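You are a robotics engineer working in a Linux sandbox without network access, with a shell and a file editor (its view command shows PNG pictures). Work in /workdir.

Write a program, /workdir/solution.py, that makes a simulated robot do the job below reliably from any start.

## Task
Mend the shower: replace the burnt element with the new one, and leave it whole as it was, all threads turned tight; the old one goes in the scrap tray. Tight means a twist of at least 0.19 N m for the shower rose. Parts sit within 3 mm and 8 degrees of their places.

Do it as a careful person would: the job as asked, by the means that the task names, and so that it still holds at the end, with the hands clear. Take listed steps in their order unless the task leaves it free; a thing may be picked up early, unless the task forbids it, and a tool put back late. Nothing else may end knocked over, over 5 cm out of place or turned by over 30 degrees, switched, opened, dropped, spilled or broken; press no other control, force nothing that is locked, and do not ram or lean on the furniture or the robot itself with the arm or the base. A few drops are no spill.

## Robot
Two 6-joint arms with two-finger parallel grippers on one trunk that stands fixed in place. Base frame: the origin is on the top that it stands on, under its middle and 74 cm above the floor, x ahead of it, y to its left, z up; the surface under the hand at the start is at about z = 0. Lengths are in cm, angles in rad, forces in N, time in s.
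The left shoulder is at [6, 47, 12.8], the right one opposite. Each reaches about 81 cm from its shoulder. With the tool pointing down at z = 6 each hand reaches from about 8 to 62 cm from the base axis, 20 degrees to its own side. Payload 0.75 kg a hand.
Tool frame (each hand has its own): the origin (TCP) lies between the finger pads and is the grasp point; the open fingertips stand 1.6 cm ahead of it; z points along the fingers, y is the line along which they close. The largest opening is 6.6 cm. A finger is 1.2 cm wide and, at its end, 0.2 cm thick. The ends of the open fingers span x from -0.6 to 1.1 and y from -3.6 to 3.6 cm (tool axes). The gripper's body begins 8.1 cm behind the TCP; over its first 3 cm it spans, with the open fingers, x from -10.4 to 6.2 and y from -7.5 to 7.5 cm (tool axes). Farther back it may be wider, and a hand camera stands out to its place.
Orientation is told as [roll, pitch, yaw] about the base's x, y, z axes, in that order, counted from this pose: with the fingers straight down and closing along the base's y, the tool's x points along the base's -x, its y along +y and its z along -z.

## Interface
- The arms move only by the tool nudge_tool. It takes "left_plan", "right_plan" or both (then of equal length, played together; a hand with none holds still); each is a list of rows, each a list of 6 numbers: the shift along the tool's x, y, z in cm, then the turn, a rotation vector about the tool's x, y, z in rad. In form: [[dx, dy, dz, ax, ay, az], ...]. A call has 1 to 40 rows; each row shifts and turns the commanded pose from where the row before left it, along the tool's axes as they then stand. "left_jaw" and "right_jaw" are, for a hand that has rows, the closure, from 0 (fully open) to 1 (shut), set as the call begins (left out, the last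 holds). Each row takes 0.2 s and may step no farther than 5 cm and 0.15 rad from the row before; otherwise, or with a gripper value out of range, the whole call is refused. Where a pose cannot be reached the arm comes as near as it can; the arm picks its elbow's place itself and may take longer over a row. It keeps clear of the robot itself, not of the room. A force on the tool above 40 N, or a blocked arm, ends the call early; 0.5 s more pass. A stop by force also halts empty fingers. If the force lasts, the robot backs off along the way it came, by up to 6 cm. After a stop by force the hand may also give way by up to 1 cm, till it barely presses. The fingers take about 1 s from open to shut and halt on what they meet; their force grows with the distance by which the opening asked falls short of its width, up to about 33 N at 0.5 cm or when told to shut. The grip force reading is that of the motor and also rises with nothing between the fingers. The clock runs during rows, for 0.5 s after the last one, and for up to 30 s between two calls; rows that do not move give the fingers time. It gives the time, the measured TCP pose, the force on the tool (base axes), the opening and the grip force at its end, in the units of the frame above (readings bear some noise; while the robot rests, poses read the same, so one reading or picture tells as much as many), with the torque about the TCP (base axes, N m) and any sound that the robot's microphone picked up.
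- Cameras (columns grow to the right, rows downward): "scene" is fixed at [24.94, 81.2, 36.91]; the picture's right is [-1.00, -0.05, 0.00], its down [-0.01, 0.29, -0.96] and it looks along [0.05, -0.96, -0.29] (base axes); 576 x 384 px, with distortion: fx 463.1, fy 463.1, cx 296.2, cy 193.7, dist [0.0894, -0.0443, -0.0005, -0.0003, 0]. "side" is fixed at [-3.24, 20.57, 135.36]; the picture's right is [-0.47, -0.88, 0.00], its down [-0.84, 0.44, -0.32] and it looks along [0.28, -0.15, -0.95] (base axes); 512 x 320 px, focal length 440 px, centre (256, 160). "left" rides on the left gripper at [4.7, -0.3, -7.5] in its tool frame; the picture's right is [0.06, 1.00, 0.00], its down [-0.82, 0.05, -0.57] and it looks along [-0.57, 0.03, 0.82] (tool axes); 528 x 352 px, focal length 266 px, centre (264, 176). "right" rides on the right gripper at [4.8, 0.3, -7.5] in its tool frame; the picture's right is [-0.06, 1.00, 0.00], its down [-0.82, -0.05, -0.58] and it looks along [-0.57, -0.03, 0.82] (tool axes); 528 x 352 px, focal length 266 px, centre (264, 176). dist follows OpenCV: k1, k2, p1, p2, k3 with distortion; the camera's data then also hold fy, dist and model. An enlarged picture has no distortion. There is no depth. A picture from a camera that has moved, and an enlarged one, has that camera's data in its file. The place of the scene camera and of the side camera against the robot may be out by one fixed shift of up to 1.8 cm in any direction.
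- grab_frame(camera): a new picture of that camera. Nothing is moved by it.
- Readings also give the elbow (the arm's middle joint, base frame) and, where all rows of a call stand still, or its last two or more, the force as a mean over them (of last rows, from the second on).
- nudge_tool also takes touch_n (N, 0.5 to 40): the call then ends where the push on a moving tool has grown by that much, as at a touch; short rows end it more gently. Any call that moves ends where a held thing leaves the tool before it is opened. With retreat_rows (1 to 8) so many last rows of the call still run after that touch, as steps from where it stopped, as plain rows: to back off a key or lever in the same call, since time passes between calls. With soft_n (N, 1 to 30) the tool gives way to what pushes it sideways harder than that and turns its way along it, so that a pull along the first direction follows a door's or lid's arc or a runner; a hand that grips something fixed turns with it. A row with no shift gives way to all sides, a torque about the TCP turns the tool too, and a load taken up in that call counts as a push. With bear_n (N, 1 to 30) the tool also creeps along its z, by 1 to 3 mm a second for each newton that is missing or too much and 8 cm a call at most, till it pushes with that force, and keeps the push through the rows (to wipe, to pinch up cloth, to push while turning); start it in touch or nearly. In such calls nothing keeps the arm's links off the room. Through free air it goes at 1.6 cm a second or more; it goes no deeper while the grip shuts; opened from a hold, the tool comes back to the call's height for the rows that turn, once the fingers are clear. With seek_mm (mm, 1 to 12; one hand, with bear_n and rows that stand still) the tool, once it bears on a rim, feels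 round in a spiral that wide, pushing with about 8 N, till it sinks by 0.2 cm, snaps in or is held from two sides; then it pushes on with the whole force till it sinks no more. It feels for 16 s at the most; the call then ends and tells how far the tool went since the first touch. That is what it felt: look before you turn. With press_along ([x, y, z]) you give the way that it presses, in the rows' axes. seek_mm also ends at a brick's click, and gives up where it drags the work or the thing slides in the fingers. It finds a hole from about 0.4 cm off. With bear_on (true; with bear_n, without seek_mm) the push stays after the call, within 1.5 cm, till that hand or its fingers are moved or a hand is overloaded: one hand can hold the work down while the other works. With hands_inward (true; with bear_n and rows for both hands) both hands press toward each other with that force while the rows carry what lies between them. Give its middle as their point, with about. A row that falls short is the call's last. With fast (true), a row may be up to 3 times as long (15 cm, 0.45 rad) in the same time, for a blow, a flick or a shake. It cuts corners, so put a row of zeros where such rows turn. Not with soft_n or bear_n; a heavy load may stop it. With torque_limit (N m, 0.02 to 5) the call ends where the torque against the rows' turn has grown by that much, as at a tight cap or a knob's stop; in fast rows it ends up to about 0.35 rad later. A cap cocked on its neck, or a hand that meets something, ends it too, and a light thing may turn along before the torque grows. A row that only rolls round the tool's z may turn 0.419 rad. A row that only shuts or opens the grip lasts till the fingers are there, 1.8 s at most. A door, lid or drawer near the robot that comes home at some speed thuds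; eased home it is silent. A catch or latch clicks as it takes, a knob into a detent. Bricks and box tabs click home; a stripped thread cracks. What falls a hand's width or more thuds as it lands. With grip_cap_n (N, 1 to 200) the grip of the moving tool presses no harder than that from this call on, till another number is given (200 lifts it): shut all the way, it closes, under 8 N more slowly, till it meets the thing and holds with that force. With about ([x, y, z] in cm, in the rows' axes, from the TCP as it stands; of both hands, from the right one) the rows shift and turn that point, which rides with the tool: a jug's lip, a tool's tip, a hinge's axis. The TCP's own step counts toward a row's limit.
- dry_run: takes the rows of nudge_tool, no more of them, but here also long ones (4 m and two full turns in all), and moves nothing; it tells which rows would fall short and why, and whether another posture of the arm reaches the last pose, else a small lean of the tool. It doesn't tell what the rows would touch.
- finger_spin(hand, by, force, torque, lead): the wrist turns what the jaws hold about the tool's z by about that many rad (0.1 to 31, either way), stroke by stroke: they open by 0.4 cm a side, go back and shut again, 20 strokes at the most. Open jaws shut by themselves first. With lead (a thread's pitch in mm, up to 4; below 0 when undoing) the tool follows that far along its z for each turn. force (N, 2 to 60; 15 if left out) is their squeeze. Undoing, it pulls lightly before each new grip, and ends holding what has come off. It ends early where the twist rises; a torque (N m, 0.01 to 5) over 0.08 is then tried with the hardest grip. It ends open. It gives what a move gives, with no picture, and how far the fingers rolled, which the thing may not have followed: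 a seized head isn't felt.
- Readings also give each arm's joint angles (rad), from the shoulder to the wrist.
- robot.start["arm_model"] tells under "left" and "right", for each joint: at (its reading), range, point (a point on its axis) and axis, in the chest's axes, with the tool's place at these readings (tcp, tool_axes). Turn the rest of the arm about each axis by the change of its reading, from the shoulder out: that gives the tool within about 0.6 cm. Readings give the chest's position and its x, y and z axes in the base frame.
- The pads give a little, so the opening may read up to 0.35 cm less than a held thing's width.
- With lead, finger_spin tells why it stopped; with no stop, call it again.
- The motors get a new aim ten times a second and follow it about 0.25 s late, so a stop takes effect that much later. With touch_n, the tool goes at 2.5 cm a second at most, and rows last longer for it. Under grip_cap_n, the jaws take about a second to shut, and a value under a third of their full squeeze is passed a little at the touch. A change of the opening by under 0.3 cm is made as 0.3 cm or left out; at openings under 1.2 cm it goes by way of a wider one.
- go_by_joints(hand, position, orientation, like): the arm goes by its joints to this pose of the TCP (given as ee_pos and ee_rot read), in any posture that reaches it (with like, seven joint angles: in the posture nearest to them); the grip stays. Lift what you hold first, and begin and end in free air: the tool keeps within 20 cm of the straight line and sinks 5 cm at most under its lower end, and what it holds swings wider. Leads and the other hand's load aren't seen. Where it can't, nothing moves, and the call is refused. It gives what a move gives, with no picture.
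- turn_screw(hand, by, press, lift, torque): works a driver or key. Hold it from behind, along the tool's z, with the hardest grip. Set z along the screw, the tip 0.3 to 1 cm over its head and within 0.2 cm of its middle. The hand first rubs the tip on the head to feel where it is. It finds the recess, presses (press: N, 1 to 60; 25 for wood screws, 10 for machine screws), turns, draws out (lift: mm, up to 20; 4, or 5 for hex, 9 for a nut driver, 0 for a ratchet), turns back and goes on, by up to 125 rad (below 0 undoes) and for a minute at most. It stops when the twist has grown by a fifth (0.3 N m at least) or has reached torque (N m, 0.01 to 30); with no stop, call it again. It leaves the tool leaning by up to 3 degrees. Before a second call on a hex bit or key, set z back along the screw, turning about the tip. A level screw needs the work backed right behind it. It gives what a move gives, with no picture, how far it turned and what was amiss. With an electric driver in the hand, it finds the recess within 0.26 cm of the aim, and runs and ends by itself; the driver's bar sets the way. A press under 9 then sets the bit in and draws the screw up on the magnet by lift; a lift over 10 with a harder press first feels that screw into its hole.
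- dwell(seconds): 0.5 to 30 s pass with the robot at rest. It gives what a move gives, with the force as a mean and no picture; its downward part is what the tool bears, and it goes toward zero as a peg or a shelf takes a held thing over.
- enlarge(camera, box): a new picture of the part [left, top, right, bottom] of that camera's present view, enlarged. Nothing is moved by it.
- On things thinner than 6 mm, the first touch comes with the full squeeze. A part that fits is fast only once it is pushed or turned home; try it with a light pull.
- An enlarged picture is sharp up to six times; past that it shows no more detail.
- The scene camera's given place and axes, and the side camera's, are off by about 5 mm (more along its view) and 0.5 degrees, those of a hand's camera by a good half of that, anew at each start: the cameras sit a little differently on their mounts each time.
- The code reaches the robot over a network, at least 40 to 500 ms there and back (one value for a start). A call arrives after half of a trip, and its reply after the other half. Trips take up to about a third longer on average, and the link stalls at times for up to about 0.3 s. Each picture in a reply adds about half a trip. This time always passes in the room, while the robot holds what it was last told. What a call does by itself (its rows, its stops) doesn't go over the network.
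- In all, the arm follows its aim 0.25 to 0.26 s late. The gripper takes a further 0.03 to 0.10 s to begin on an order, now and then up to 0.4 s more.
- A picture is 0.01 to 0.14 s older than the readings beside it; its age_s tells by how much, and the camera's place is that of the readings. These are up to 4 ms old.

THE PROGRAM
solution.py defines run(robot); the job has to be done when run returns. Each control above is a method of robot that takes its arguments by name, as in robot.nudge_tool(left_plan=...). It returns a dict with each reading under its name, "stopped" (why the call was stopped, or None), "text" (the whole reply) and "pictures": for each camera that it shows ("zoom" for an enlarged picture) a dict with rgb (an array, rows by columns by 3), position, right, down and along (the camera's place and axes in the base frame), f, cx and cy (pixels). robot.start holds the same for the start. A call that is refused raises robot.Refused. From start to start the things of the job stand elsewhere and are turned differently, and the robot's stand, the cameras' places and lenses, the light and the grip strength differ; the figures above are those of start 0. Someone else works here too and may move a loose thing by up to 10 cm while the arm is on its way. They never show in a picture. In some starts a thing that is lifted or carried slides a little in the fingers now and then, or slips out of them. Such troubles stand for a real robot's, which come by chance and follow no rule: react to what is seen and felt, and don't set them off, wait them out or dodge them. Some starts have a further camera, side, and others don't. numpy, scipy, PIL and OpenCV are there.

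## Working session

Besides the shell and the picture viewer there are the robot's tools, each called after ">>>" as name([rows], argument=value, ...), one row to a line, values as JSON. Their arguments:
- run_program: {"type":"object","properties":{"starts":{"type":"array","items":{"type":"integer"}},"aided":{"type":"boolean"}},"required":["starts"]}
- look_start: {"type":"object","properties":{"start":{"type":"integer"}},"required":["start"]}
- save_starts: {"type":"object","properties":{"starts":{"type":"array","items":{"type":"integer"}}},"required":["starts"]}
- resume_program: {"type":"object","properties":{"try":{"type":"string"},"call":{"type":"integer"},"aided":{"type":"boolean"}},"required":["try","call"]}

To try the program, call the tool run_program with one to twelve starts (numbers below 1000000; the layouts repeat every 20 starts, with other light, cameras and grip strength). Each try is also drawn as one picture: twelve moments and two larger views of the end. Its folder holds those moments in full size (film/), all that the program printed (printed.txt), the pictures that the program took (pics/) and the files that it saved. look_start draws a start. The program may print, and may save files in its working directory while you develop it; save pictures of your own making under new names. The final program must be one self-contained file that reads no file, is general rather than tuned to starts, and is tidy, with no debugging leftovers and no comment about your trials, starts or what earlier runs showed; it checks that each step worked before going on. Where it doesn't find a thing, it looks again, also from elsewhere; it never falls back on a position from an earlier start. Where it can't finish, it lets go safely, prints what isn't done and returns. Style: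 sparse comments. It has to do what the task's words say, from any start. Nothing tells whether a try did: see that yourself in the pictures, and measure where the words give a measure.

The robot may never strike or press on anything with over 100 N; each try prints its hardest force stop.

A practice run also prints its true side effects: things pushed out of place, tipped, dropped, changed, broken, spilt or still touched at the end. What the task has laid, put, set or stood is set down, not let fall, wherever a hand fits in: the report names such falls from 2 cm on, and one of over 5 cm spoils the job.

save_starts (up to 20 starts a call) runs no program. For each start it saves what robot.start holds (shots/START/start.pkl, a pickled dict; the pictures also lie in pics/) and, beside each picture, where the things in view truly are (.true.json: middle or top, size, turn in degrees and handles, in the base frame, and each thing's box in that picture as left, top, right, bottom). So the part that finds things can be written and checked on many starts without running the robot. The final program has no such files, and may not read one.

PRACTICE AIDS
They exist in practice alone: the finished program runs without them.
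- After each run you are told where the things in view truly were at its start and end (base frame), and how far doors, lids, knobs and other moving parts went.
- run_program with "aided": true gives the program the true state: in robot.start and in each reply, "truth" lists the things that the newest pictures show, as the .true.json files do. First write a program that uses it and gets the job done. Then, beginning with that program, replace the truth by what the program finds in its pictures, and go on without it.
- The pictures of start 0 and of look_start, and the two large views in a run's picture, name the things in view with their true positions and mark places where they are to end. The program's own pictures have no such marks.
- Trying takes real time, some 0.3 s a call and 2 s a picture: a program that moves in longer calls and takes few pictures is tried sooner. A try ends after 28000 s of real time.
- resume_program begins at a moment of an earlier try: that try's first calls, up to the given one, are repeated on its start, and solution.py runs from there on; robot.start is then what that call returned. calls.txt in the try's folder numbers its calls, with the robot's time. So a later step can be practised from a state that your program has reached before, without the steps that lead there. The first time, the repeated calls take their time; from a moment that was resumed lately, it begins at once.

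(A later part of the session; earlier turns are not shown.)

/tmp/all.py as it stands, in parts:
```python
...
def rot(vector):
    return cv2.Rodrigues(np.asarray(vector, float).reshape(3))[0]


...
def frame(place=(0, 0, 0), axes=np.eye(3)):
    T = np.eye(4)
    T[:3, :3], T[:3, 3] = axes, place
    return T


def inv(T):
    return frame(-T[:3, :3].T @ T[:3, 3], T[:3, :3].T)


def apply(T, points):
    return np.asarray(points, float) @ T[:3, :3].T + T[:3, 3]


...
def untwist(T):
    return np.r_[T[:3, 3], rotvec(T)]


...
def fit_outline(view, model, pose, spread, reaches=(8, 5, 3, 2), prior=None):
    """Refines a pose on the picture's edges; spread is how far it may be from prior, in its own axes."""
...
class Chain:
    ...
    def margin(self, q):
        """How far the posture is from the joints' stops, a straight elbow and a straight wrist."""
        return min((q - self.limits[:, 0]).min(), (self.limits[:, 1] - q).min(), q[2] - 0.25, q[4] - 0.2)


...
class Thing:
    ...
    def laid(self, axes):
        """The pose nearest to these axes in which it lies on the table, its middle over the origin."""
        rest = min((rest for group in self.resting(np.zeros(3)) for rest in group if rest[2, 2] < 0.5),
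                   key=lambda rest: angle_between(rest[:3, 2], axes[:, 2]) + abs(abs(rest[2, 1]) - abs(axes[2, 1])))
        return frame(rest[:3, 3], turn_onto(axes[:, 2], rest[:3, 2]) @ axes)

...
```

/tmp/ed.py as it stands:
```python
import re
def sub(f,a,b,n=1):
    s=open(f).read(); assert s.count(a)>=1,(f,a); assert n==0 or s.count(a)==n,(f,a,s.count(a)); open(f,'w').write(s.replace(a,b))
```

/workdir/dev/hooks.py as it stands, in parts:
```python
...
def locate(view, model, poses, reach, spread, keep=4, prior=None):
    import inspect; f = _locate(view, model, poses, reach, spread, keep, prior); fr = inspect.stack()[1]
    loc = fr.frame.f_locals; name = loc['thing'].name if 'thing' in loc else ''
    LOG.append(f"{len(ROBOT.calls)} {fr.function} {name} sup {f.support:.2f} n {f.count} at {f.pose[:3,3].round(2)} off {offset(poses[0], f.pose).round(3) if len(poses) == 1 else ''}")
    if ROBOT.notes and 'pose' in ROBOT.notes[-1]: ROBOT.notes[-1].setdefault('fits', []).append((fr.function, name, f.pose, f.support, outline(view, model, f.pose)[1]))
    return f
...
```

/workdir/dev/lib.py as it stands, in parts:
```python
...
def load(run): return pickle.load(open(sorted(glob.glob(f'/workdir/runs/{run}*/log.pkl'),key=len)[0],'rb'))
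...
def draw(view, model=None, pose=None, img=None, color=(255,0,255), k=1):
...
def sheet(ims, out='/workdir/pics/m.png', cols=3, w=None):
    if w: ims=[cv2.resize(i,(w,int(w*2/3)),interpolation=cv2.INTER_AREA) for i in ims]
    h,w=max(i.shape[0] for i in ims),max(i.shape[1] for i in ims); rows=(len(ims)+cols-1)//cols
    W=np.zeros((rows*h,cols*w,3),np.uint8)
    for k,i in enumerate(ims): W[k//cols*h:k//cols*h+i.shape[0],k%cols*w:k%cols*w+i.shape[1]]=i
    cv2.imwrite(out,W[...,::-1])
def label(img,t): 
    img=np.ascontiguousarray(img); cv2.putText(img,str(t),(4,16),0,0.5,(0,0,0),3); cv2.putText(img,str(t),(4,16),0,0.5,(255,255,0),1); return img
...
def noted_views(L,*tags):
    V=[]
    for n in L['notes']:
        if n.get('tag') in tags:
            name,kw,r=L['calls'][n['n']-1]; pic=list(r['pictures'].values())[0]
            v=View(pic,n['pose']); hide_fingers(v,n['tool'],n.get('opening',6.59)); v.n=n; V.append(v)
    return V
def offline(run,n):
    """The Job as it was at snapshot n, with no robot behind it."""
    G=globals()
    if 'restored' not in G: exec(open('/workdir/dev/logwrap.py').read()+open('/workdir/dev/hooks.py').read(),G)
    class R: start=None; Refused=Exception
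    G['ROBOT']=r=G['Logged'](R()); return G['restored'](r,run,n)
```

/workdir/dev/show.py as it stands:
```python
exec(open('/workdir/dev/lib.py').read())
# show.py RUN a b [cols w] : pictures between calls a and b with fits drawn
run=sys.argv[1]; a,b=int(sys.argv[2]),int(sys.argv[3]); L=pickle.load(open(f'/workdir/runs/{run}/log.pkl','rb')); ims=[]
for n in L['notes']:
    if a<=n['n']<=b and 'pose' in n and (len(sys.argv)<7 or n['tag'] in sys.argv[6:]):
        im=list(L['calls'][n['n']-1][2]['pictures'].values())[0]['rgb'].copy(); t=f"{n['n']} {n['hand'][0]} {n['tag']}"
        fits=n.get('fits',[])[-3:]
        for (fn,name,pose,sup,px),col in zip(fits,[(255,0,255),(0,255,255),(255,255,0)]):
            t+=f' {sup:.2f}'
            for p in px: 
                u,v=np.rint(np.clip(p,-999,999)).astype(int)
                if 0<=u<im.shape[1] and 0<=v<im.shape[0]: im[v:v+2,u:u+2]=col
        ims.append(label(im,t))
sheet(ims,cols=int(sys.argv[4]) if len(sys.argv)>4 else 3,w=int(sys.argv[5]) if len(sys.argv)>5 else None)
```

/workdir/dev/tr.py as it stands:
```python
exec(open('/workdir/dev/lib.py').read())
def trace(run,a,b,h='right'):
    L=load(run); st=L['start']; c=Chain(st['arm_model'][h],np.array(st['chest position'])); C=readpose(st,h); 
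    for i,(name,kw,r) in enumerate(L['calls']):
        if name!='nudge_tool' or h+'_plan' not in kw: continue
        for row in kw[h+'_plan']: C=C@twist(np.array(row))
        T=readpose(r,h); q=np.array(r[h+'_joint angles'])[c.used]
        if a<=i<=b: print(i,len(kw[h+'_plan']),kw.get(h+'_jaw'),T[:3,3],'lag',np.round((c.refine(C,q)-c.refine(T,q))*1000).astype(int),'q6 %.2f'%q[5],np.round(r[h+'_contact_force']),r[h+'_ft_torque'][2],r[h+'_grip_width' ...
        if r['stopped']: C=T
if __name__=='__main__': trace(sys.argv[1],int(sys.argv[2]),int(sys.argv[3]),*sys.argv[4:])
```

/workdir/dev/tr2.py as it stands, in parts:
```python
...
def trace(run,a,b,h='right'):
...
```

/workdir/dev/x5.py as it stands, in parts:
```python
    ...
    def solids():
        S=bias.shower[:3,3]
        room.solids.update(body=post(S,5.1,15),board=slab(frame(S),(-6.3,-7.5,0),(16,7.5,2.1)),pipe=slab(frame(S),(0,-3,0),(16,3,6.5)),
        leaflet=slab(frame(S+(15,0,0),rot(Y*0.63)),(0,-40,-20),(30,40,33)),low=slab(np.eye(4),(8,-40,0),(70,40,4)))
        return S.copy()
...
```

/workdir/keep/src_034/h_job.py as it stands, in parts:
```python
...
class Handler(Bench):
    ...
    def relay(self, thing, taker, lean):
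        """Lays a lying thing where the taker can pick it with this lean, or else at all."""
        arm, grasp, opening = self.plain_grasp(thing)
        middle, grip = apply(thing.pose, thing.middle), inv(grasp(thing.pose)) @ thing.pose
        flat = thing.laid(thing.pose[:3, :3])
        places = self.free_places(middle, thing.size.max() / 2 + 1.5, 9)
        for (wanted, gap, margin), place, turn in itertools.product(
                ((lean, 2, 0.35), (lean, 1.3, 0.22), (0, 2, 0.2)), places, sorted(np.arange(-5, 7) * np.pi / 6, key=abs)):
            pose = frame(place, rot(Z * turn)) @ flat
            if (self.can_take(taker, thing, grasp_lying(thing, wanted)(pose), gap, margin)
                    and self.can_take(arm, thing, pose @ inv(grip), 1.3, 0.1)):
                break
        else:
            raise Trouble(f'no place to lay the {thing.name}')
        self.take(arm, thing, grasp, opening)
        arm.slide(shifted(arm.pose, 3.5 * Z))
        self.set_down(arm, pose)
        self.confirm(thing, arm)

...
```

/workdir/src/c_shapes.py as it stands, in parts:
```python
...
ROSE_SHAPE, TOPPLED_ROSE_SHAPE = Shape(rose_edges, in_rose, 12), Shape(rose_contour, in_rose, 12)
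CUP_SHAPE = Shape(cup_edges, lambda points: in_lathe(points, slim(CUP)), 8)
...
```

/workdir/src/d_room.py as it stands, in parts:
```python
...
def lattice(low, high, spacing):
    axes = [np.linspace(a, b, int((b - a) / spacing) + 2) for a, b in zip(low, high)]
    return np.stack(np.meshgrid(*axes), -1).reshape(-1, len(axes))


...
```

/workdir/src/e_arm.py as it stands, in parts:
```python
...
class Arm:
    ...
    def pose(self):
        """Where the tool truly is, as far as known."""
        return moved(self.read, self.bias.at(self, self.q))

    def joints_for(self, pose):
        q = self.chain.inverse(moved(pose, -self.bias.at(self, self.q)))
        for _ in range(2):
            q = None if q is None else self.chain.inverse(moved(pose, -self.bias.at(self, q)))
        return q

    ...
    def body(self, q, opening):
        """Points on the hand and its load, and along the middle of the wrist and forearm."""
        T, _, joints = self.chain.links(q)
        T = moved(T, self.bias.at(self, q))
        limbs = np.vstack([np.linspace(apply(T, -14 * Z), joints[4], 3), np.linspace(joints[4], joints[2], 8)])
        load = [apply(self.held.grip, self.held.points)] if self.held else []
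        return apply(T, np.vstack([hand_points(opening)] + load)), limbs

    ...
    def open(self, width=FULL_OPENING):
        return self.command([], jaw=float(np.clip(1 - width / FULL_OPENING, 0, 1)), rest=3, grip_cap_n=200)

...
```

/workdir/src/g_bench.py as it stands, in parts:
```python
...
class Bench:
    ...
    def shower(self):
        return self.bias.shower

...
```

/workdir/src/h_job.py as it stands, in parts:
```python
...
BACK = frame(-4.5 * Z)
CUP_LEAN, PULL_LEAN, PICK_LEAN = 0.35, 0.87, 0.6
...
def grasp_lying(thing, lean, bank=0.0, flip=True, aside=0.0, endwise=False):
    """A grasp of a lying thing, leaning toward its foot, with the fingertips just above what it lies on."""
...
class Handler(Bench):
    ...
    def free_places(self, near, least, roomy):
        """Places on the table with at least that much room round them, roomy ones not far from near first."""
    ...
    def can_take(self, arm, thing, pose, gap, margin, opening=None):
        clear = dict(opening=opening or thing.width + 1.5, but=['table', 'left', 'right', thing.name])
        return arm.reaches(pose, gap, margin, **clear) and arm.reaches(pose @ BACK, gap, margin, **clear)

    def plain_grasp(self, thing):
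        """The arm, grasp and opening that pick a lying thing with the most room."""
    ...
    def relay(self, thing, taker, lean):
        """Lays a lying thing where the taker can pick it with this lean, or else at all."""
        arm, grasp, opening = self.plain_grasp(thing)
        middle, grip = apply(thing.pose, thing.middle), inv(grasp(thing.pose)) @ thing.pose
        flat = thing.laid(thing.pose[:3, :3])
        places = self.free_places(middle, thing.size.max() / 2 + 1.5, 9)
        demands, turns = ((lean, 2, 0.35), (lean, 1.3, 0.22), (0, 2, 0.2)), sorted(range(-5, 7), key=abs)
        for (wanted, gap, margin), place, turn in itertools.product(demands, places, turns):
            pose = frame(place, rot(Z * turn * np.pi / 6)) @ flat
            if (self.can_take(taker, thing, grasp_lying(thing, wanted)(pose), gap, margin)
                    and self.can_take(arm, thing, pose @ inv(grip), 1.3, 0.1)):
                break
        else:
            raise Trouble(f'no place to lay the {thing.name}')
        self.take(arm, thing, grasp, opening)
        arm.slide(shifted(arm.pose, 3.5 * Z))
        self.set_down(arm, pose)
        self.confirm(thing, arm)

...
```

View /workdir/pics/m.png

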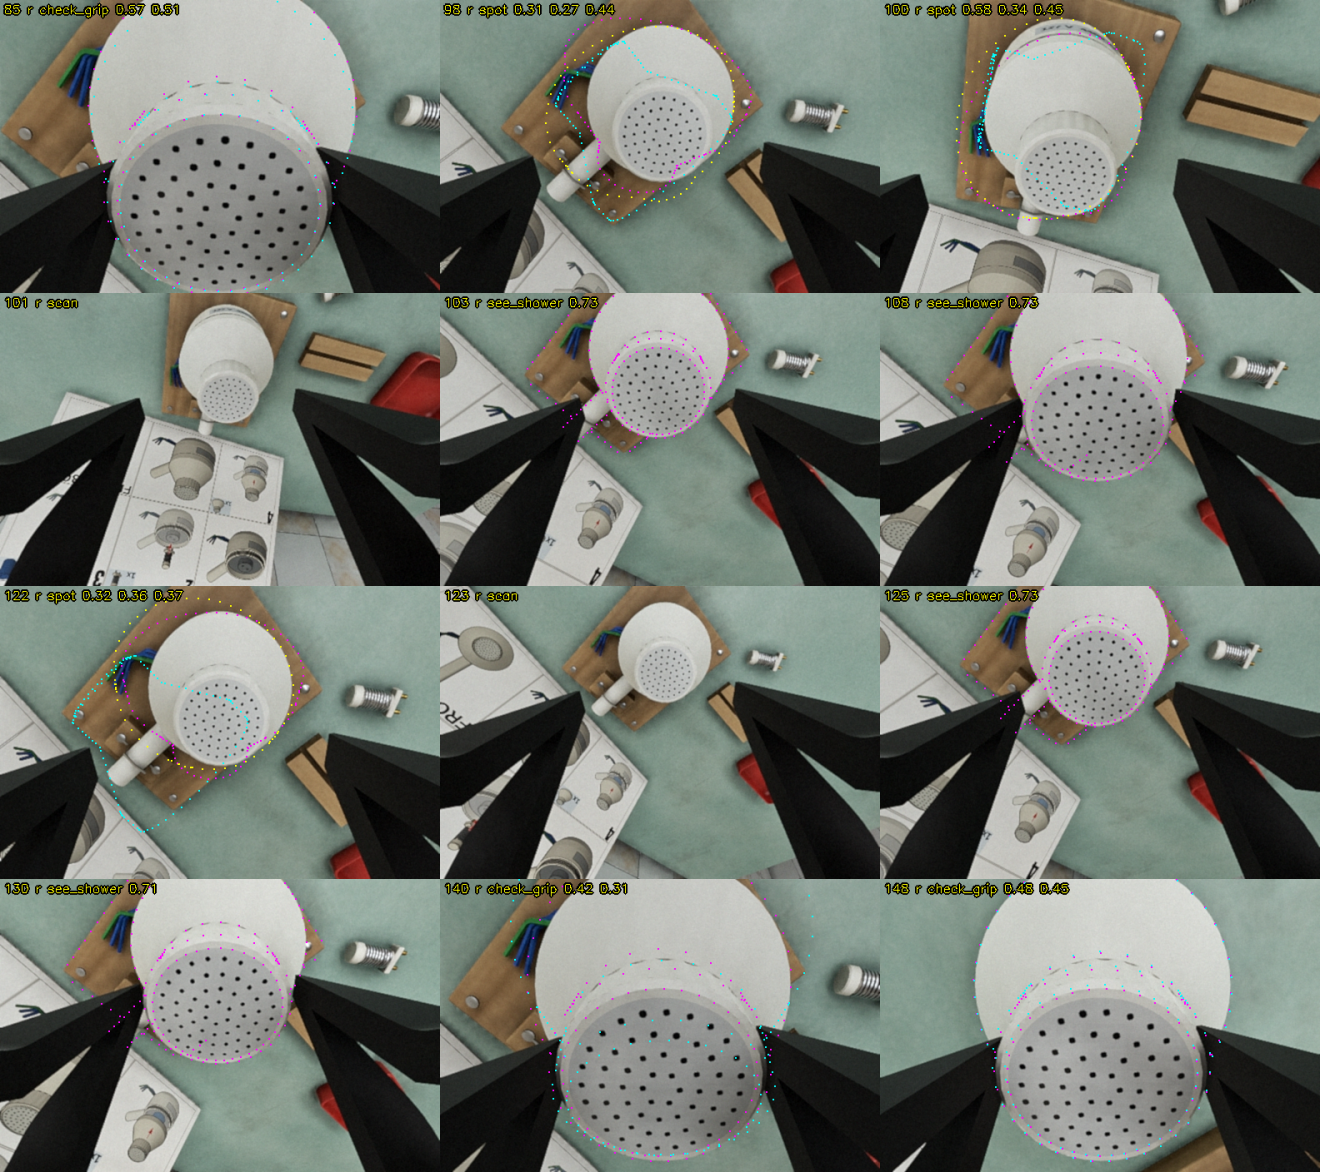

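```bash
cd /workdir; awk '$1>=240 && $1<=300' runs/041_start512/trace.txt | cut -c1-170; python dev/tr.py 041_start512 262 282 | cut -c1-150; python dev/show.py 041_start512 245 300 3 440
```

```text
240 < inspect 1.0 
240 > fit_new
240 > find new element
240 > inspect new element  
242 spot new element sup 0.56 n 102 at [28.24  0.31  1.  ] off 
242 spot new element sup 0.95 n 107 at [25.79  3.03  0.93] off 
243 < inspect 1.0 
243 > pick_lying right new element 
243 > relay new element right 
243 > take right new element  
246 spot new element sup 0.84 n 102 at [25.29  3.03  0.71] off [-0.496  0.002 -0.227 -0.044  0.021 -0.002]
265 > set_down right 
270 > let_go right 
274 !! right stopped in row 4 (right hand): the force on the tool passed its limit at 40 N (the readings are from after the  [ -6.2 -22.7  -4.7] 3.38
275 > inspect new element   
277 spot new element sup 0.42 n 103 at [18.08 11.58  1.49] off 
277 spot new element sup 0.81 n 106 at [18.69 12.    0.86] off 
278 < inspect 1.0 
278 > relay new element right 
278 > take right new element  
280 spot new element sup 0.77 n 99 at [18.53 11.84  0.73] off [-0.157 -0.159 -0.131  0.002 -0.008  0.01 ]
296 > set_down right 
262 4 None [26.41  2.31  3.36] lag [  1 -33 -10   5   0  -5] q6 -1.04 [ -0.  -2. -10.] 0.02 1.78  
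263 4 None [26.49  2.41  4.71] lag [  0 -33 -12   8   3  -9] q6 -1.04 [ -2.  -3. -10.] 0.0 1.78  
264 3 None [26.47  2.39  5.61] lag [  1 -32 -14   6   5  -9] q6 -1.04 [ -2.  -3. -11.] 0.0 1.78  
265 4 None [19.55 10.95  5.54] lag [  5  10 -15   4   3   2] q6 -0.86 [ -8. -36.  -4.] 0.04 1.78  
266 3 None [19.47 11.03  4.78] lag [ 2  7  8 10 -5  2] q6 -0.86 [2. 8. 6.] 0.01 1.78  
267 3 None [19.45 10.85  3.4 ] lag [-3  8 -1 14  0 -2] q6 -0.85 [ -6. -19.   0.] 0.05 1.78  
268 3 None [19.51 10.69  2.52] lag [  0  14 -14   8   5  -5] q6 -0.85 [ -4. -14.   1.] -0.01 1.78  
269 3 None [19.57 11.06  2.03] lag [ 3  6 -1  8 -8 -4] q6 -0.85 [ -3. -16.   3.] -0.02 1.78  
270 3 0.4878787878787879 [19.6 11.2  1.8] lag [ 3  4 -4  8  3 -5] q6 -0.86 [ 4. 20.  6.] -0.01 3.38  
271 4 None [19.59 11.29  3.05] lag [  4 -23   4   7  -4   0] q6 -0.86 [ -5. -19.  -7.] 0.01 3.38  
272 3 None [19.63 11.13  3.85] lag [  5 -37  11   8 -10   2] q6 -0.86 [ -3. -10.  -8.] -0.02 3.38  
273 4 None [19.36 11.23  5.46] lag [  3 -36   5  11  -5   1] q6 -0.85 [ -6. -23.  -5.] -0.02 3.38  stopped in row 4 (right hand): the force on the too
274 3 0.0 [19.37 11.27  5.46] lag [ 0 -2  4 -1 -1  0] q6 -0.85 [ -5. -20.  -4.] 0.0 6.58  
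275 8 None [19.24  9.18  9.42] lag [  1 -23   0  -1   1   8] q6 -0.00 [ 6. 28.  2.] 0.07 6.58  
278 8 None [20.6  10.36  8.08] lag [ -1  24 -21   0  11  -3] q6 -0.95 [-10. -28.  -4.] -0.09 6.58  
280 3 0.48484848484848486 [20.66 10.38  8.08] lag [  0  19 -11   1   4  -2] q6 -0.95 [ -9. -26.  -2.] -0.03 3.38  
281 4 None [20.69 10.6   6.92] lag [ 3 18  4  0  0 -1] q6 -0.96 [1. 2. 4.] 0.04 3.38  
282 4 None [20.17 10.42  4.85] lag [ 3 16 -4 -3 10  1] q6 -0.97 [ 4. 10.  6.] 0.0 3.38  
```

View /workdir/pics/m.png

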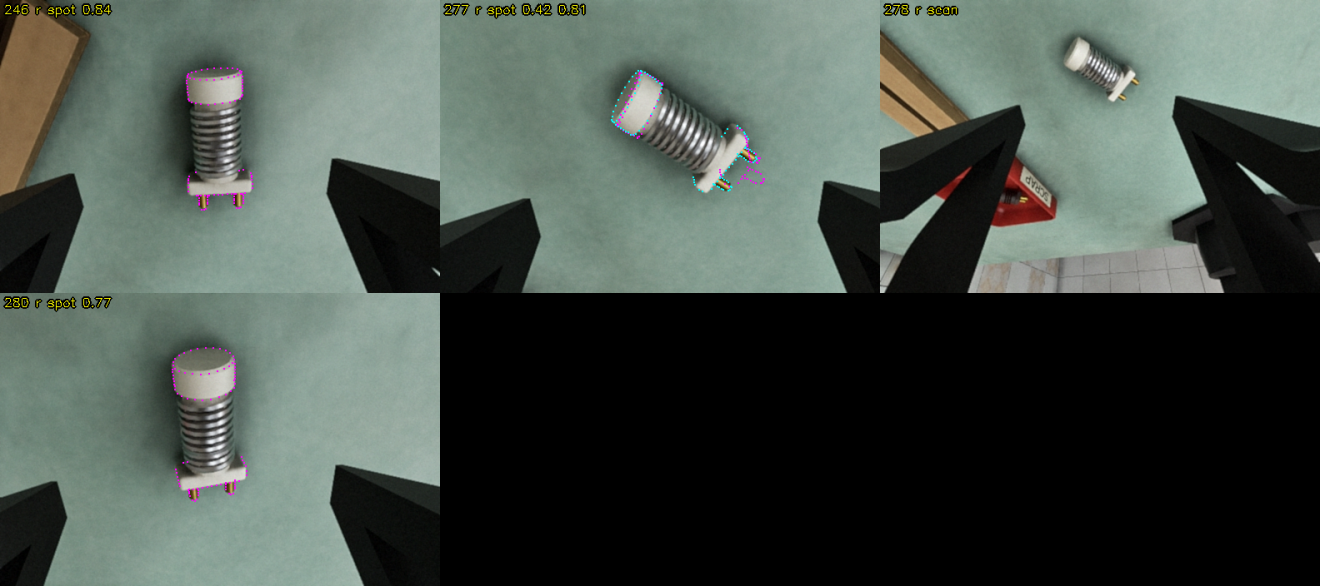

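```bash
cd /workdir; cat > /tmp/t512.py <<'E'
exec(open('/workdir/dev/lib.py').read())
for n in (243,278):
    J=offline('041_start512',n); a=J.right; r=J.new
    print(n,r.pose.round(2)[:3], 'S', J.shower[:3,3])
    g=grasp_lying(r,PICK_LEAN)(r.pose)
    for nm,P in (('grasp',g),('back',g@BACK)):
        q=a.joints_for(P)
        if q is None: print(nm,None); continue
        print(nm,P[:3,3],q, a.chain.margin(q))
        hand,limbs=a.body(q,3.4)
        print({k:(round(float(s(hand).min()),1),round(float(s(limbs).min()-5),1)) for k,s in J.room.solids.items()})
print(J.right.chain.limits)
E
python /tmp/t512.py; for d in runs/03[35]_* runs/041_*; do echo -n "$(basename $d):$(grep -c '> relay' $d/trace.txt) "; done
```

```text
243 [[-0.03 -0.79  0.61 25.79]
 [-0.03 -0.61 -0.79  3.03]
 [ 1.   -0.05 -0.01  0.93]] S [ 36.183 -10.524   0.   ]
grasp [27.652  0.595  1.745] [0.938 0.623 1.475 0.743 0.944 1.481] 0.5988397567995216
{'table': (0.2, 8.3), 'trunk': (18.2, 22.1), 'left base': (37.5, 42.7), 'right base': (29.7, 25.0), 'rose': (11.9, 14.5), 'cup': (27.6, 27.8), 'burnt element': (18.3, 23.3), 'new element': (0.4, 8.1), 'scrap tray': (13.5, 19.0), 'board': (0.5, 6.3), 'body': (-4.0, -0.3), 'pipe': (-1.1, 3.1), 'leaflet': (12.2, 18.0), 'unseen': (1.1, 8.0), 'right': (18.8, -9.5)}
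back [29.197 -1.422  5.459] [0.887 0.543 1.479 0.711 1.031 1.495] 0.6783280761525934
{'table': (3.9, 12.0), 'trunk': (20.2, 23.8), 'left base': (40.0, 45.9), 'right base': (29.5, 26.1), 'rose': (10.1, 15.0), 'cup': (25.5, 27.8), 'burnt element': (20.6, 26.4), 'new element': (2.1, 12.6), 'scrap tray': (15.4, 22.5), 'board': (3.3, 10.0), 'body': (-2.4, 3.3), 'pipe': (-0.1, 5.8), 'leaflet': (13.1, 18.9), 'unseen': (3.3, 12.3), 'right': (15.7, -9.2)}
278 [[-0.15 -0.8   0.59 18.69]
 [-0.09 -0.58 -0.81 12.  ]
 [ 0.98 -0.17  0.01  0.86]] S [ 36.183 -10.524   0.   ]
grasp [20.485  9.518  1.72 ] [1.154 0.744 1.249 0.69  0.89  1.767] 0.47812664730617105
{'table': (0.2, 8.3), 'trunk': (10.5, 14.0), 'left base': (26.4, 31.8), 'right base': (34.7, 23.8), 'rose': (21.8, 19.7), 'cup': (38.3, 33.2), 'burnt element': (14.3, 18.7), 'new element': (0.3, 8.0), 'scrap tray': (8.4, 12.8), 'board': (2.7, 8.7), 'body': (5.0, 8.1), 'pipe': (7.9, 11.9), 'leaflet': (18.3, 24.1), 'unseen': (0.6, 6.3), 'left': (15.1, 15.2)}
back [21.974  7.459  5.434] [1.11  0.648 1.293 0.674 0.955 1.766] 0.5738767507913372
{'table': (3.9, 12.0), 'trunk': (11.7, 15.8), 'left base': (28.9, 35.2), 'right base': (33.9, 25.1), 'rose': (19.5, 20.5), 'cup': (36.0, 33.3), 'burnt element': (16.8, 21.4), 'new element': (2.0, 12.5), 'scrap tray': (10.6, 16.1), 'board': (4.2, 10.9), 'body': (2.6, 8.0), 'pipe': (6.1, 11.8), 'leaflet': (19.2, 25.0), 'unseen': (4.9, 10.0), 'left': (13.9, 15.5)}
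[[-3.054  3.054]
 [-1.815  1.222]
 [ 0.035  3.107]
 [-3.054  3.054]
 [-1.833  2.199]
 [-3.054  3.054]]
033_start200:2 033_start201:1 033_start202:1 033_start203:0 033_start204:1 033_start205:1 033_start206:1 033_start207:0 033_start208:0 033_start209:1 033_start210:1 033_start35:1 035_start211:1 035_start212:1 035_start213:1 035_start214:0 035_start215:0 035_start216:1 035_start217:1 035_start218:1 035_start219:1 035_start221:0 035_start228:1 035_start229:1 041_start506:1 041_start507:0 041_start508:1 041_start509:1 041_start510:1 041_start511:1 041_start512:2 041_start513:1 041_start514:0 041_start515:1 041_start516:1 041_start519:1 
```

```bash
cd /workdir; cat > /tmp/trel.py <<'E'
exec(open('/workdir/dev/lib.py').read())
import time
def choose(J,thing,taker,lean,demands):
    arm, grasp, opening = J.plain_grasp(thing)
    middle, grip = apply(thing.pose, thing.middle), inv(grasp(thing.pose)) @ thing.pose
    flat = thing.laid(thing.pose[:3, :3]); places = J.free_places(middle, thing.size.max() / 2 + 1.5, 9)
    out=[]
    for dem in demands:
      for (k,(wanted, gap, margin, elbow)), place, turn in itertools.product(enumerate(dem), places, sorted(range(-5, 7), key=abs)):
        pose = frame(place, rot(Z * turn * np.pi / 6)) @ flat
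        if (J.can_take(taker, thing, grasp_lying(thing, wanted)(pose), gap, margin) and J.can_take(arm, thing, pose @ inv(grip), 1.3, 0.1) and arm.joints_for(pose@inv(grip))[2]>elbow):
            out.append(f'{arm.hand} lvl {k} {place[:2].round(0)} turn {turn} q2 {arm.joints_for(pose@inv(grip))[2]:.2f} taker q2 {taker.joints_for(grasp_lying(thing, wanted)(pose))[2]:.2f}'); break
    return out
for d in sorted(glob.glob('/workdir/runs/041_*')+glob.glob('/workdir/runs/035_*')):
    rn=d.split('/')[3]; ns=[int(l.split()[0]) for l in open(d+'/trace.txt') if '> relay' in l]
    if not ns: continue
    J=offline(rn,ns[0]); l=PICK_LEAN
    print(rn,*choose(J,J.new,J.right,l,[((l,2,.35,0),(l,1.3,.22,0),(0,2,.2,0)),((l,2,.35,.95),(l,1.3,.22,.7),(0,2,.2,0))]),sep=' | ',flush=True)
E
timeout 550 python /tmp/trel.py
```

```text
035_start211 | right lvl 0 [ 18. -21.] turn 3 q2 2.28 taker q2 1.89 | right lvl 0 [ 18. -21.] turn 3 q2 2.28 taker q2 1.89
035_start212 | right lvl 0 [20. 10.] turn 0 q2 0.61 taker q2 1.27 | right lvl 0 [20. -9.] turn 5 q2 1.81 taker q2 1.25
035_start213 | right lvl 0 [18.  8.] turn -3 q2 0.89 taker q2 1.42 | right lvl 0 [ 20. -11.] turn 2 q2 1.88 taker q2 1.37
035_start216 | right lvl 0 [23.  5.] turn -5 q2 1.19 taker q2 1.67 | right lvl 0 [23.  5.] turn -5 q2 1.19 taker q2 1.67
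035_start217 | right lvl 0 [ 18. -13.] turn -2 q2 1.98 taker q2 1.52 | right lvl 0 [ 18. -13.] turn -2 q2 1.98 taker q2 1.52
035_start218 | right lvl 0 [ 18. -23.] turn 4 q2 2.31 taker q2 1.89 | right lvl 0 [ 18. -23.] turn 4 q2 2.31 taker q2 1.89
035_start219 | right lvl 0 [ 18. -11.] turn 6 q2 1.87 taker q2 1.37 | right lvl 0 [ 18. -11.] turn 6 q2 1.87 taker q2 1.37
035_start228 | left lvl 0 [25. -1.] turn -5 q2 1.16 taker q2 1.78 | left lvl 0 [25. -1.] turn -5 q2 1.16 taker q2 1.78
035_start229 | right lvl 0 [20. -9.] turn 3 q2 1.83 taker q2 1.27 | right lvl 0 [20. -9.] turn 3 q2 1.83 taker q2 1.27
041_start506 | right lvl 0 [20.  5.] turn 0 q2 1.14 taker q2 1.56 | right lvl 0 [20.  5.] turn 0 q2 1.14 taker q2 1.56
041_start508 | left lvl 0 [20. -1.] turn -2 q2 1.73 taker q2 1.92 | left lvl 0 [20. -1.] turn -2 q2 1.73 taker q2 1.92
041_start509 | right lvl 0 [20. -9.] turn 3 q2 1.83 taker q2 1.26 | right lvl 0 [20. -9.] turn 3 q2 1.83 taker q2 1.26
041_start510 | right lvl 0 [ 16. -21.] turn 2 q2 2.30 taker q2 1.89 | right lvl 0 [ 16. -21.] turn 2 q2 2.30 taker q2 1.89
041_start511 | right lvl 0 [23.  1.] turn -5 q2 1.34 taker q2 1.87 | right lvl 0 [23.  1.] turn -5 q2 1.34 taker q2 1.87
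041_start512 | right lvl 0 [20. 10.] turn 0 q2 0.60 taker q2 1.26 | right lvl 0 [20. -9.] turn 5 q2 1.80 taker q2 1.25
041_start513 | right lvl 0 [ 20. -11.] turn 2 q2 1.88 taker q2 1.36 | right lvl 0 [ 20. -11.] turn 2 q2 1.88 taker q2 1.36
041_start515 | left lvl 0 [22. 12.] turn 2 q2 1.90 taker q2 1.32 | left lvl 0 [22. 12.] turn 2 q2 1.90 taker q2 1.32
041_start516 | right lvl 0 [23.  5.] turn -5 q2 1.20 taker q2 1.67 | right lvl 0 [23.  5.] turn -5 q2 1.20 taker q2 1.67
041_start519 | right lvl 0 [ 16. -11.] turn 6 q2 1.85 taker q2 1.40 | right lvl 0 [ 16. -11.] turn 6 q2 1.85 taker q2 1.40
```

```bash
cd /workdir; cat > /tmp/e4.py <<'E'
import sys; sys.path.insert(0,'/tmp')
from ed import sub
h='src/h_job.py'
sub(h,"""        demands, turns = ((lean, 2, 0.35), (lean, 1.3, 0.22), (0, 2, 0.2)), sorted(range(-5, 7), key=abs)
        for (wanted, gap, margin), place, turn in itertools.product(demands, places, turns):
""","""        demands = (lean, 2, 0.35, 0.95), (lean, 1.3, 0.22, 0.7), (0, 2, 0.2, 0)
        turns = sorted(np.arange(-5, 7) * np.pi / 6, key=abs)
        for (wanted, gap, margin, elbow), place, turn in itertools.product(demands, places, turns):
""")
sub(h,"pose = frame(place, rot(Z * turn * np.pi / 6)) @ flat","pose = frame(place, rot(Z * turn)) @ flat")
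sub(h,"""                    and self.can_take(arm, thing, pose @ inv(grip), 1.3, 0.1)):
""","""                    and self.can_take(arm, thing, pose @ inv(grip), 1.3, 0.1)
                    and arm.joints_for(pose @ inv(grip))[2] > elbow):
""")
E
python /tmp/e4.py; for d in runs/035_* runs/041_*; do echo -n "$(basename $d): "; grep 'check_grip rose' $d/trace.txt | awk '{printf "%s ", $5}'; echo -n " | "; grep 'rose_sits  *sup' $d/trace.txt | awk '{printf "%s ", $4}';  echo -n " | el "; grep 'check_grip new' $d/trace.txt | awk '{printf "%s ", $6}'; echo; done
```

```text
035_start211: 0.89 0.33 0.28 0.79 0.82 0.78 0.94  | 0.80  | el 0.78 0.82 0.83 0.84 0.82 0.78 0.57 0.49 0.49 0.57 
035_start212: 0.44 0.53 0.55 0.52 0.85 0.90 0.91 0.98  | 0.81  | el 0.81 0.80 0.79 0.75 0.64 0.51 0.53 0.55 
035_start213: 0.92 0.92 0.89 0.89 0.89 0.96  | 0.82  | el 0.72 0.79 0.82 0.79 0.78 0.60 0.55 0.58 0.48 
035_start214: 0.90 0.93 0.90 0.87 0.87 0.95  | 0.78  | el 0.77 0.75 0.76 0.77 0.58 0.49 0.49 0.54 
035_start215: 0.41 0.54 0.45 0.68 0.83 0.87 0.91 0.95  | 0.81  | el 0.85 0.82 0.75 0.74 0.75 0.83 0.55 0.54 0.52 0.48 
035_start216: 0.70 0.69 0.85 0.90 0.90 0.97  | 0.80  | el 0.78 0.80 0.83 0.76 0.67 0.57 0.53 
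035_start217: 0.66 0.67 0.86 0.87 0.87 0.97  | 0.80  | el 0.77 0.75 0.75 0.76 0.68 0.68 0.53 0.60 0.50 0.58 
035_start218: 0.89 0.91 0.89 0.93 0.92 0.93  | 0.82  | el 0.87 0.84 0.79 0.76 0.77 0.60 0.58 0.59 0.58 
035_start219: 0.57 0.47 0.58 0.42 0.91 0.89 0.89 0.94  | 0.79  | el 0.75 0.74 0.73 0.73 0.70 0.58 0.58 0.49 0.54 
035_start221: 0.93 0.92 0.83 0.80 0.86 0.93  | 0.80  | el 0.84 0.78 0.74 0.77 0.75 0.79 0.65 0.58 0.56 0.57 
035_start228: 0.51 0.57 0.55 0.68 0.87 0.93 0.89 0.98  | 0.78  | el 0.82 0.82 0.65 0.57 0.63 0.73 0.61 0.65 0.50 0.44 
035_start229: 0.89 0.90 0.92 0.51 0.41 0.57 0.48 0.88  | 0.74  | el 0.77 0.77 0.71 0.66 0.71 0.59 0.56 0.56 0.57 
041_start506: 0.57 0.54 0.89 0.89 0.93 0.92 0.96  | 0.80  | el 0.83 0.71 0.75 0.78 0.59 0.53 0.55 0.55 
041_start507: 0.55 0.53 0.55 0.53 0.89 0.89 0.89 0.92  | 0.78  | el 0.80 0.79 0.80 0.73 0.61 0.57 0.67 
041_start508: 0.55 0.58 0.92 0.88 0.85 0.86 0.97  | 0.82  | el 0.81 0.77 0.74 0.59 0.65 0.77 0.56 0.60 0.76 0.58 0.65 0.62 0.62 0.47 0.65 
041_start509: 0.90 0.47 0.57 0.86 0.95 0.91 0.96  | 0.80  | el 0.81 0.39 0.75 0.69 0.61 0.61 0.63 0.67 0.71 0.63 0.58 0.85 0.87 0.91 0.85 0.71 0.58 0.54 
041_start510: 0.91 0.97 0.85 0.87 0.88 0.97  | 0.79  | el 0.82 0.81 0.80 0.81 0.72 0.52 0.49 
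041_start511: 0.51 0.57 0.70 0.88 0.92 0.89 0.97  | 0.78  | el 0.81 0.81 0.82 0.69 0.74 0.81 0.59 0.61 0.56 0.58 
041_start512: 0.57 0.51 0.42 0.31 0.48 0.45 0.79 0.80 0.83 0.96  | 0.80  | el 0.81 0.72 0.70 0.57 0.59 0.68 0.59 0.59 0.57 0.57 
041_start513: 0.64 0.56 0.66 0.84 0.87 0.90 0.96  | 0.83  | el 0.85 0.84 0.83 0.81 0.57 0.61 0.52 0.58 
041_start514: 0.92 0.93 0.87 0.88 0.91 0.94  | 0.80  | el 0.78 0.74 0.75 0.74 0.59 0.62 0.52 0.54 
041_start515: 0.54 0.46 0.84 0.77 0.76 0.78 0.92  | 0.78  | el 0.80 0.80 0.81 0.80 0.60 0.66 0.52 0.54 
041_start516: 0.57 0.56 0.92 0.88 0.84 0.87 0.95  | 0.76  | el 0.76 0.75 0.76 0.68 0.69 0.69 0.68 0.55 0.54 0.51 0.54 
041_start519: 0.94 0.88 0.84 0.85 0.80 0.98  | 0.79  | el 0.79 0.76 0.83 0.75 0.71 0.74 0.70 0.50 0.56 
```

```bash
cd /workdir; cat > /tmp/tg.py <<'E'
exec(open('/workdir/dev/lib.py').read())
ims=[]
for rn in ['041_start512','041_start507','041_start515','035_start229','035_start211','035_start219','041_start514']:
    L=load(rn)
    for v in noted_views(L,'check_grip'):
        if v.n['held'][0]!='rose': continue
        f=v.n['fits'][0]
        if f[3]>0.65: continue
        T=v.n['tool']; g=v.n['held'][1]; spread=[.4]*3+[.06,.06,.001]
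        out=[]
        for dz in (-0.8,-0.4,0,0.4,0.8):
            fit=locate(v,ROSE_SHAPE,[T@frame(dz*Z)@g],1.0,spread); out.append(fit)
        b=max(out,key=lambda f:f.support)
        print(rn,v.n['n'],'was %.2f'%f[3],[round(o.support,2) for o in out],'best',untwist(inv(T@g)@b.pose).round(2),'old',untwist(inv(T@g)@f[2]).round(2))
        if len(ims)<4 and v.n['n']<100: ims.append(label(draw(v,ROSE_SHAPE,b.pose),f'{rn} {b.support:.2f}'))
sheet(ims,cols=2,w=640)
E
python /tmp/tg.py
```

```text
041_start512 85 was 0.57 [0.21, 0.44, 0.57, 0.52, 0.57] best [-0.07 -0.38 -0.17  0.02 -0.01 -0.  ] old [-0.1  -0.48  0.04 -0.05  0.01  0.  ]
041_start512 140 was 0.42 [0.22, 0.2, 0.42, 0.58, 0.6] best [-0.06 -0.37 -0.74  0.03 -0.01 -0.  ] old [-0.13 -0.12 -0.34 -0.    0.01  0.  ]
041_start512 148 was 0.48 [0.17, 0.24, 0.48, 0.55, 0.61] best [-0.05 -0.39 -0.75  0.03 -0.01 -0.  ] old [-0.1  -0.45 -0.5  -0.04  0.02 -0.  ]
041_start507 86 was 0.55 [0.41, 0.52, 0.55, 0.62, 0.32] best [-0.09 -0.2  -0.13  0.05 -0.01  0.  ] old [-0.13 -0.3   0.08 -0.02  0.02  0.  ]
041_start507 94 was 0.55 [0.52, 0.92, 0.55, 0.93, 0.31] best [ 0.02  0.04 -0.11  0.03 -0.01 -0.  ] old [ 0.   -0.   -0.01 -0.   -0.    0.  ]
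041_start515 81 was 0.54 [0.31, 0.35, 0.54, 0.59, 0.27] best [-0.   -0.22 -0.15  0.03 -0.02  0.  ] old [-0.05 -0.33  0.09 -0.04  0.    0.  ]
035_start229 352 was 0.51 [0.23, 0.25, 0.51, 0.9, 0.9] best [ 0.28  0.37 -0.47  0.05 -0.04  0.  ] old [ 0.12  0.21 -0.24  0.03 -0.02  0.  ]
035_start229 359 was 0.57 [0.19, 0.57, 0.57, 0.93, 0.32] best [ 0.16  0.16 -0.23  0.03 -0.03 -0.  ] old [ 0.1   0.11 -0.08  0.02 -0.01  0.  ]
035_start211 93 was 0.33 [0.24, 0.31, 0.33, 0.91, 0.91] best [ 0.19  0.58 -0.63  0.07 -0.02  0.  ] old [ 0.14  0.47 -0.39 -0.    0.01 -0.  ]
035_start219 86 was 0.57 [0.29, 0.32, 0.57, 0.44, 0.6] best [-0.06 -0.39 -0.18  0.02 -0.01 -0.  ] old [-0.08 -0.49  0.04 -0.05  0.01  0.  ]
035_start219 94 was 0.58 [0.35, 0.9, 0.58, 0.66, 0.28] best [ 0.02  0.04 -0.11  0.03 -0.01  0.  ] old [-0.   -0.01 -0.   -0.    0.   -0.  ]
```

View /workdir/pics/m.png

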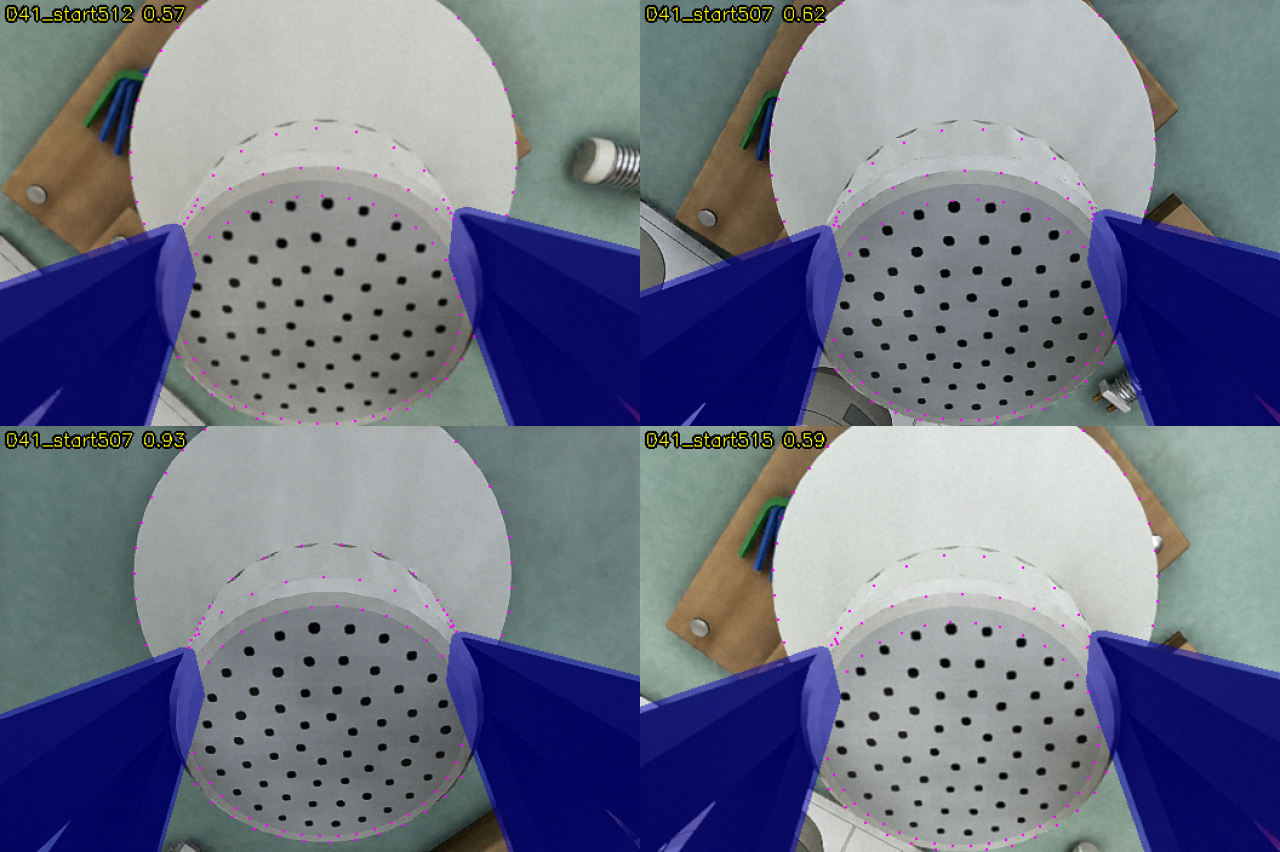

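```bash
cd /workdir; cat > /tmp/tg2.py <<'E'
exec(open('/workdir/dev/lib.py').read())
import time
for d in sorted(glob.glob('/workdir/runs/041_*')+glob.glob('/workdir/runs/035_*')):
    rn=d.split('/')[3]; L=load(rn)
    for v in noted_views(L,'check_grip'):
        name=v.n['held'][0]
        if name not in('rose','cup'): continue
        f=v.n['fits'][0]
        if f[3]>0.75: continue
        T=v.n['tool']; g=v.n['held'][1]; spread=[.4]*3+[.06,.06,.001]; shape=ROSE_SHAPE if name=='rose' else CUP_SHAPE
        t=time.time(); res=[]
        for starts in ([frame(by)@g for by in lattice((-.3,0,-.5),(.3,0,.5),.55)[::1]],
                       [frame(by)@inv(T)@f[2] for by in lattice((-.3,0,-.4),(.3,0,.4),.55)]):
            starts=list({tuple(s.round(4).ravel()):s for s in starts}.values())
            b=max((fit_outline(v,shape,T@s,spread,(12,8,5,3,2)) for s in starts),key=lambda f:f.support)
            res.append(f'{len(starts)}: {b.support:.2f} {untwist(inv(T@g)@b.pose).round(2)[:5]}')
        print(rn,v.n['n'],name,'was %.2f'%f[3],*res,'%.1fs'%(time.time()-t),sep=' | ')
E
python /tmp/tg2.py
```

```text
035_start211 | 93 | rose | was 0.33 | 9: 0.91 [ 0.19  0.58 -0.63  0.07 -0.02] | 9: 0.56 [ 0.08  0.19 -0.68  0.   -0.  ] | 0.2s
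035_start211 | 327 | cup | was 0.74 | 9: 0.74 [ 0.13  0.12 -0.01  0.01 -0.02] | 9: 0.95 [ 0.14  0.12  0.02  0.03 -0.04] | 0.2s
035_start212 | 85 | rose | was 0.44 | 9: 0.91 [-0.08 -0.41 -0.04 -0.   -0.  ] | 9: 0.92 [-0.08 -0.4  -0.04 -0.   -0.  ] | 0.2s
035_start212 | 92 | rose | was 0.55 | 9: 0.91 [-0.08 -0.42 -0.04 -0.01 -0.  ] | 9: 0.91 [-0.08 -0.42 -0.04 -0.01 -0.  ] | 0.2s
035_start215 | 85 | rose | was 0.41 | 9: 0.95 [-0.12 -0.44 -0.03 -0.02  0.  ] | 9: 0.95 [-0.12 -0.44 -0.03 -0.02  0.  ] | 0.2s
035_start215 | 93 | rose | was 0.45 | 9: 0.96 [ 0.19  0.45  0.05  0.08 -0.04] | 9: 0.96 [ 0.19  0.45  0.05  0.08 -0.04] | 0.2s
035_start216 | 83 | rose | was 0.70 | 9: 0.92 [-0.14 -0.42 -0.02 -0.01 -0.  ] | 9: 0.92 [-0.14 -0.42 -0.02 -0.01 -0.  ] | 0.2s
035_start216 | 91 | rose | was 0.69 | 9: 0.92 [-0.02 -0.05  0.09 -0.03  0.02] | 9: 0.92 [-0.02 -0.05  0.09 -0.03  0.02] | 0.2s
035_start217 | 86 | rose | was 0.66 | 9: 0.92 [-0.07 -0.29 -0.02 -0.01 -0.  ] | 9: 0.92 [-0.07 -0.29 -0.03 -0.01 -0.  ] | 0.2s
035_start217 | 93 | rose | was 0.67 | 9: 0.88 [-0.02 -0.06  0.11 -0.04  0.01] | 9: 0.88 [-0.02 -0.06  0.11 -0.04  0.01] | 0.2s
035_start219 | 86 | rose | was 0.57 | 9: 0.91 [-0.07 -0.45 -0.07 -0.02 -0.  ] | 9: 0.91 [-0.07 -0.45 -0.07 -0.02 -0.  ] | 0.2s
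035_start219 | 94 | rose | was 0.58 | 9: 0.91 [ 0.02  0.04 -0.12  0.03 -0.01] | 9: 0.91 [ 0.02  0.04 -0.12  0.03 -0.01] | 0.2s
035_start228 | 85 | rose | was 0.51 | 9: 0.92 [-0.09 -0.24 -0.07  0.    0.  ] | 9: 0.91 [-0.09 -0.24 -0.07  0.    0.  ] | 0.2s
035_start228 | 92 | rose | was 0.55 | 9: 0.93 [ 0.13  0.31 -0.35  0.07 -0.03] | 9: 0.93 [ 0.13  0.31 -0.35  0.07 -0.03] | 0.2s
035_start229 | 352 | rose | was 0.51 | 9: 0.90 [ 0.28  0.37 -0.47  0.05 -0.04] | 9: 0.89 [ 0.28  0.37 -0.47  0.05 -0.04] | 0.2s
035_start229 | 359 | rose | was 0.57 | 9: 0.93 [ 0.16  0.16 -0.23  0.03 -0.03] | 9: 0.93 [ 0.16  0.17 -0.23  0.03 -0.03] | 0.2s
041_start506 | 85 | rose | was 0.57 | 9: 0.90 [-0.1  -0.22 -0.08  0.01  0.  ] | 9: 0.90 [-0.1  -0.22 -0.08  0.01  0.  ] | 0.2s
041_start507 | 86 | rose | was 0.55 | 9: 0.94 [-0.11 -0.25 -0.03  0.01  0.  ] | 9: 0.94 [-0.11 -0.25 -0.03  0.01  0.  ] | 0.2s
041_start507 | 94 | rose | was 0.55 | 9: 0.93 [ 0.02  0.04 -0.11  0.03 -0.01] | 9: 0.92 [ 0.02  0.04 -0.11  0.03 -0.01] | 0.2s
041_start508 | 85 | rose | was 0.55 | 9: 0.89 [-0.14 -0.42 -0.05 -0.02  0.  ] | 9: 0.88 [-0.14 -0.42 -0.05 -0.02  0.  ] | 0.2s
041_start509 | 90 | rose | was 0.47 | 9: 0.98 [ 0.18  0.6  -0.51  0.1  -0.03] | 9: 0.98 [ 0.18  0.61 -0.51  0.1  -0.03] | 0.2s
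041_start511 | 84 | rose | was 0.51 | 9: 0.93 [-0.06 -0.29  0.06 -0.   -0.01] | 9: 0.93 [-0.06 -0.29  0.06 -0.   -0.01] | 0.2s
041_start511 | 92 | rose | was 0.70 | 9: 0.87 [-0.01 -0.04  0.02 -0.03  0.02] | 9: 0.87 [-0.01 -0.04  0.02 -0.03  0.02] | 0.2s
041_start512 | 85 | rose | was 0.57 | 9: 0.90 [-0.09 -0.43 -0.07 -0.01 -0.  ] | 9: 0.90 [-0.09 -0.43 -0.07 -0.01 -0.  ] | 0.2s
041_start512 | 140 | rose | was 0.42 | 9: 0.89 [-0.07 -0.43 -0.63 -0.01 -0.  ] | 9: 0.89 [-0.07 -0.43 -0.63 -0.01 -0.  ] | 0.2s
041_start512 | 148 | rose | was 0.48 | 9: 0.81 [-0.06 -0.44 -0.63 -0.01 -0.  ] | 9: 0.81 [-0.06 -0.44 -0.63 -0.01 -0.  ] | 0.2s
041_start513 | 82 | rose | was 0.64 | 9: 0.92 [-0.13 -0.37 -0.04 -0.01  0.  ] | 9: 0.92 [-0.13 -0.37 -0.04 -0.01  0.  ] | 0.2s
041_start513 | 90 | rose | was 0.66 | 9: 0.88 [-0.02 -0.06  0.11 -0.04  0.01] | 9: 0.88 [-0.02 -0.06  0.11 -0.04  0.01] | 0.2s
041_start515 | 81 | rose | was 0.54 | 9: 0.87 [-0.03 -0.28 -0.03 -0.   -0.01] | 9: 0.87 [-0.03 -0.28 -0.03 -0.   -0.01] | 0.2s
041_start516 | 86 | rose | was 0.57 | 9: 0.92 [-0.1  -0.32 -0.17 -0.   -0.  ] | 9: 0.95 [-0.1  -0.32 -0.17 -0.   -0.  ] | 0.2s
```

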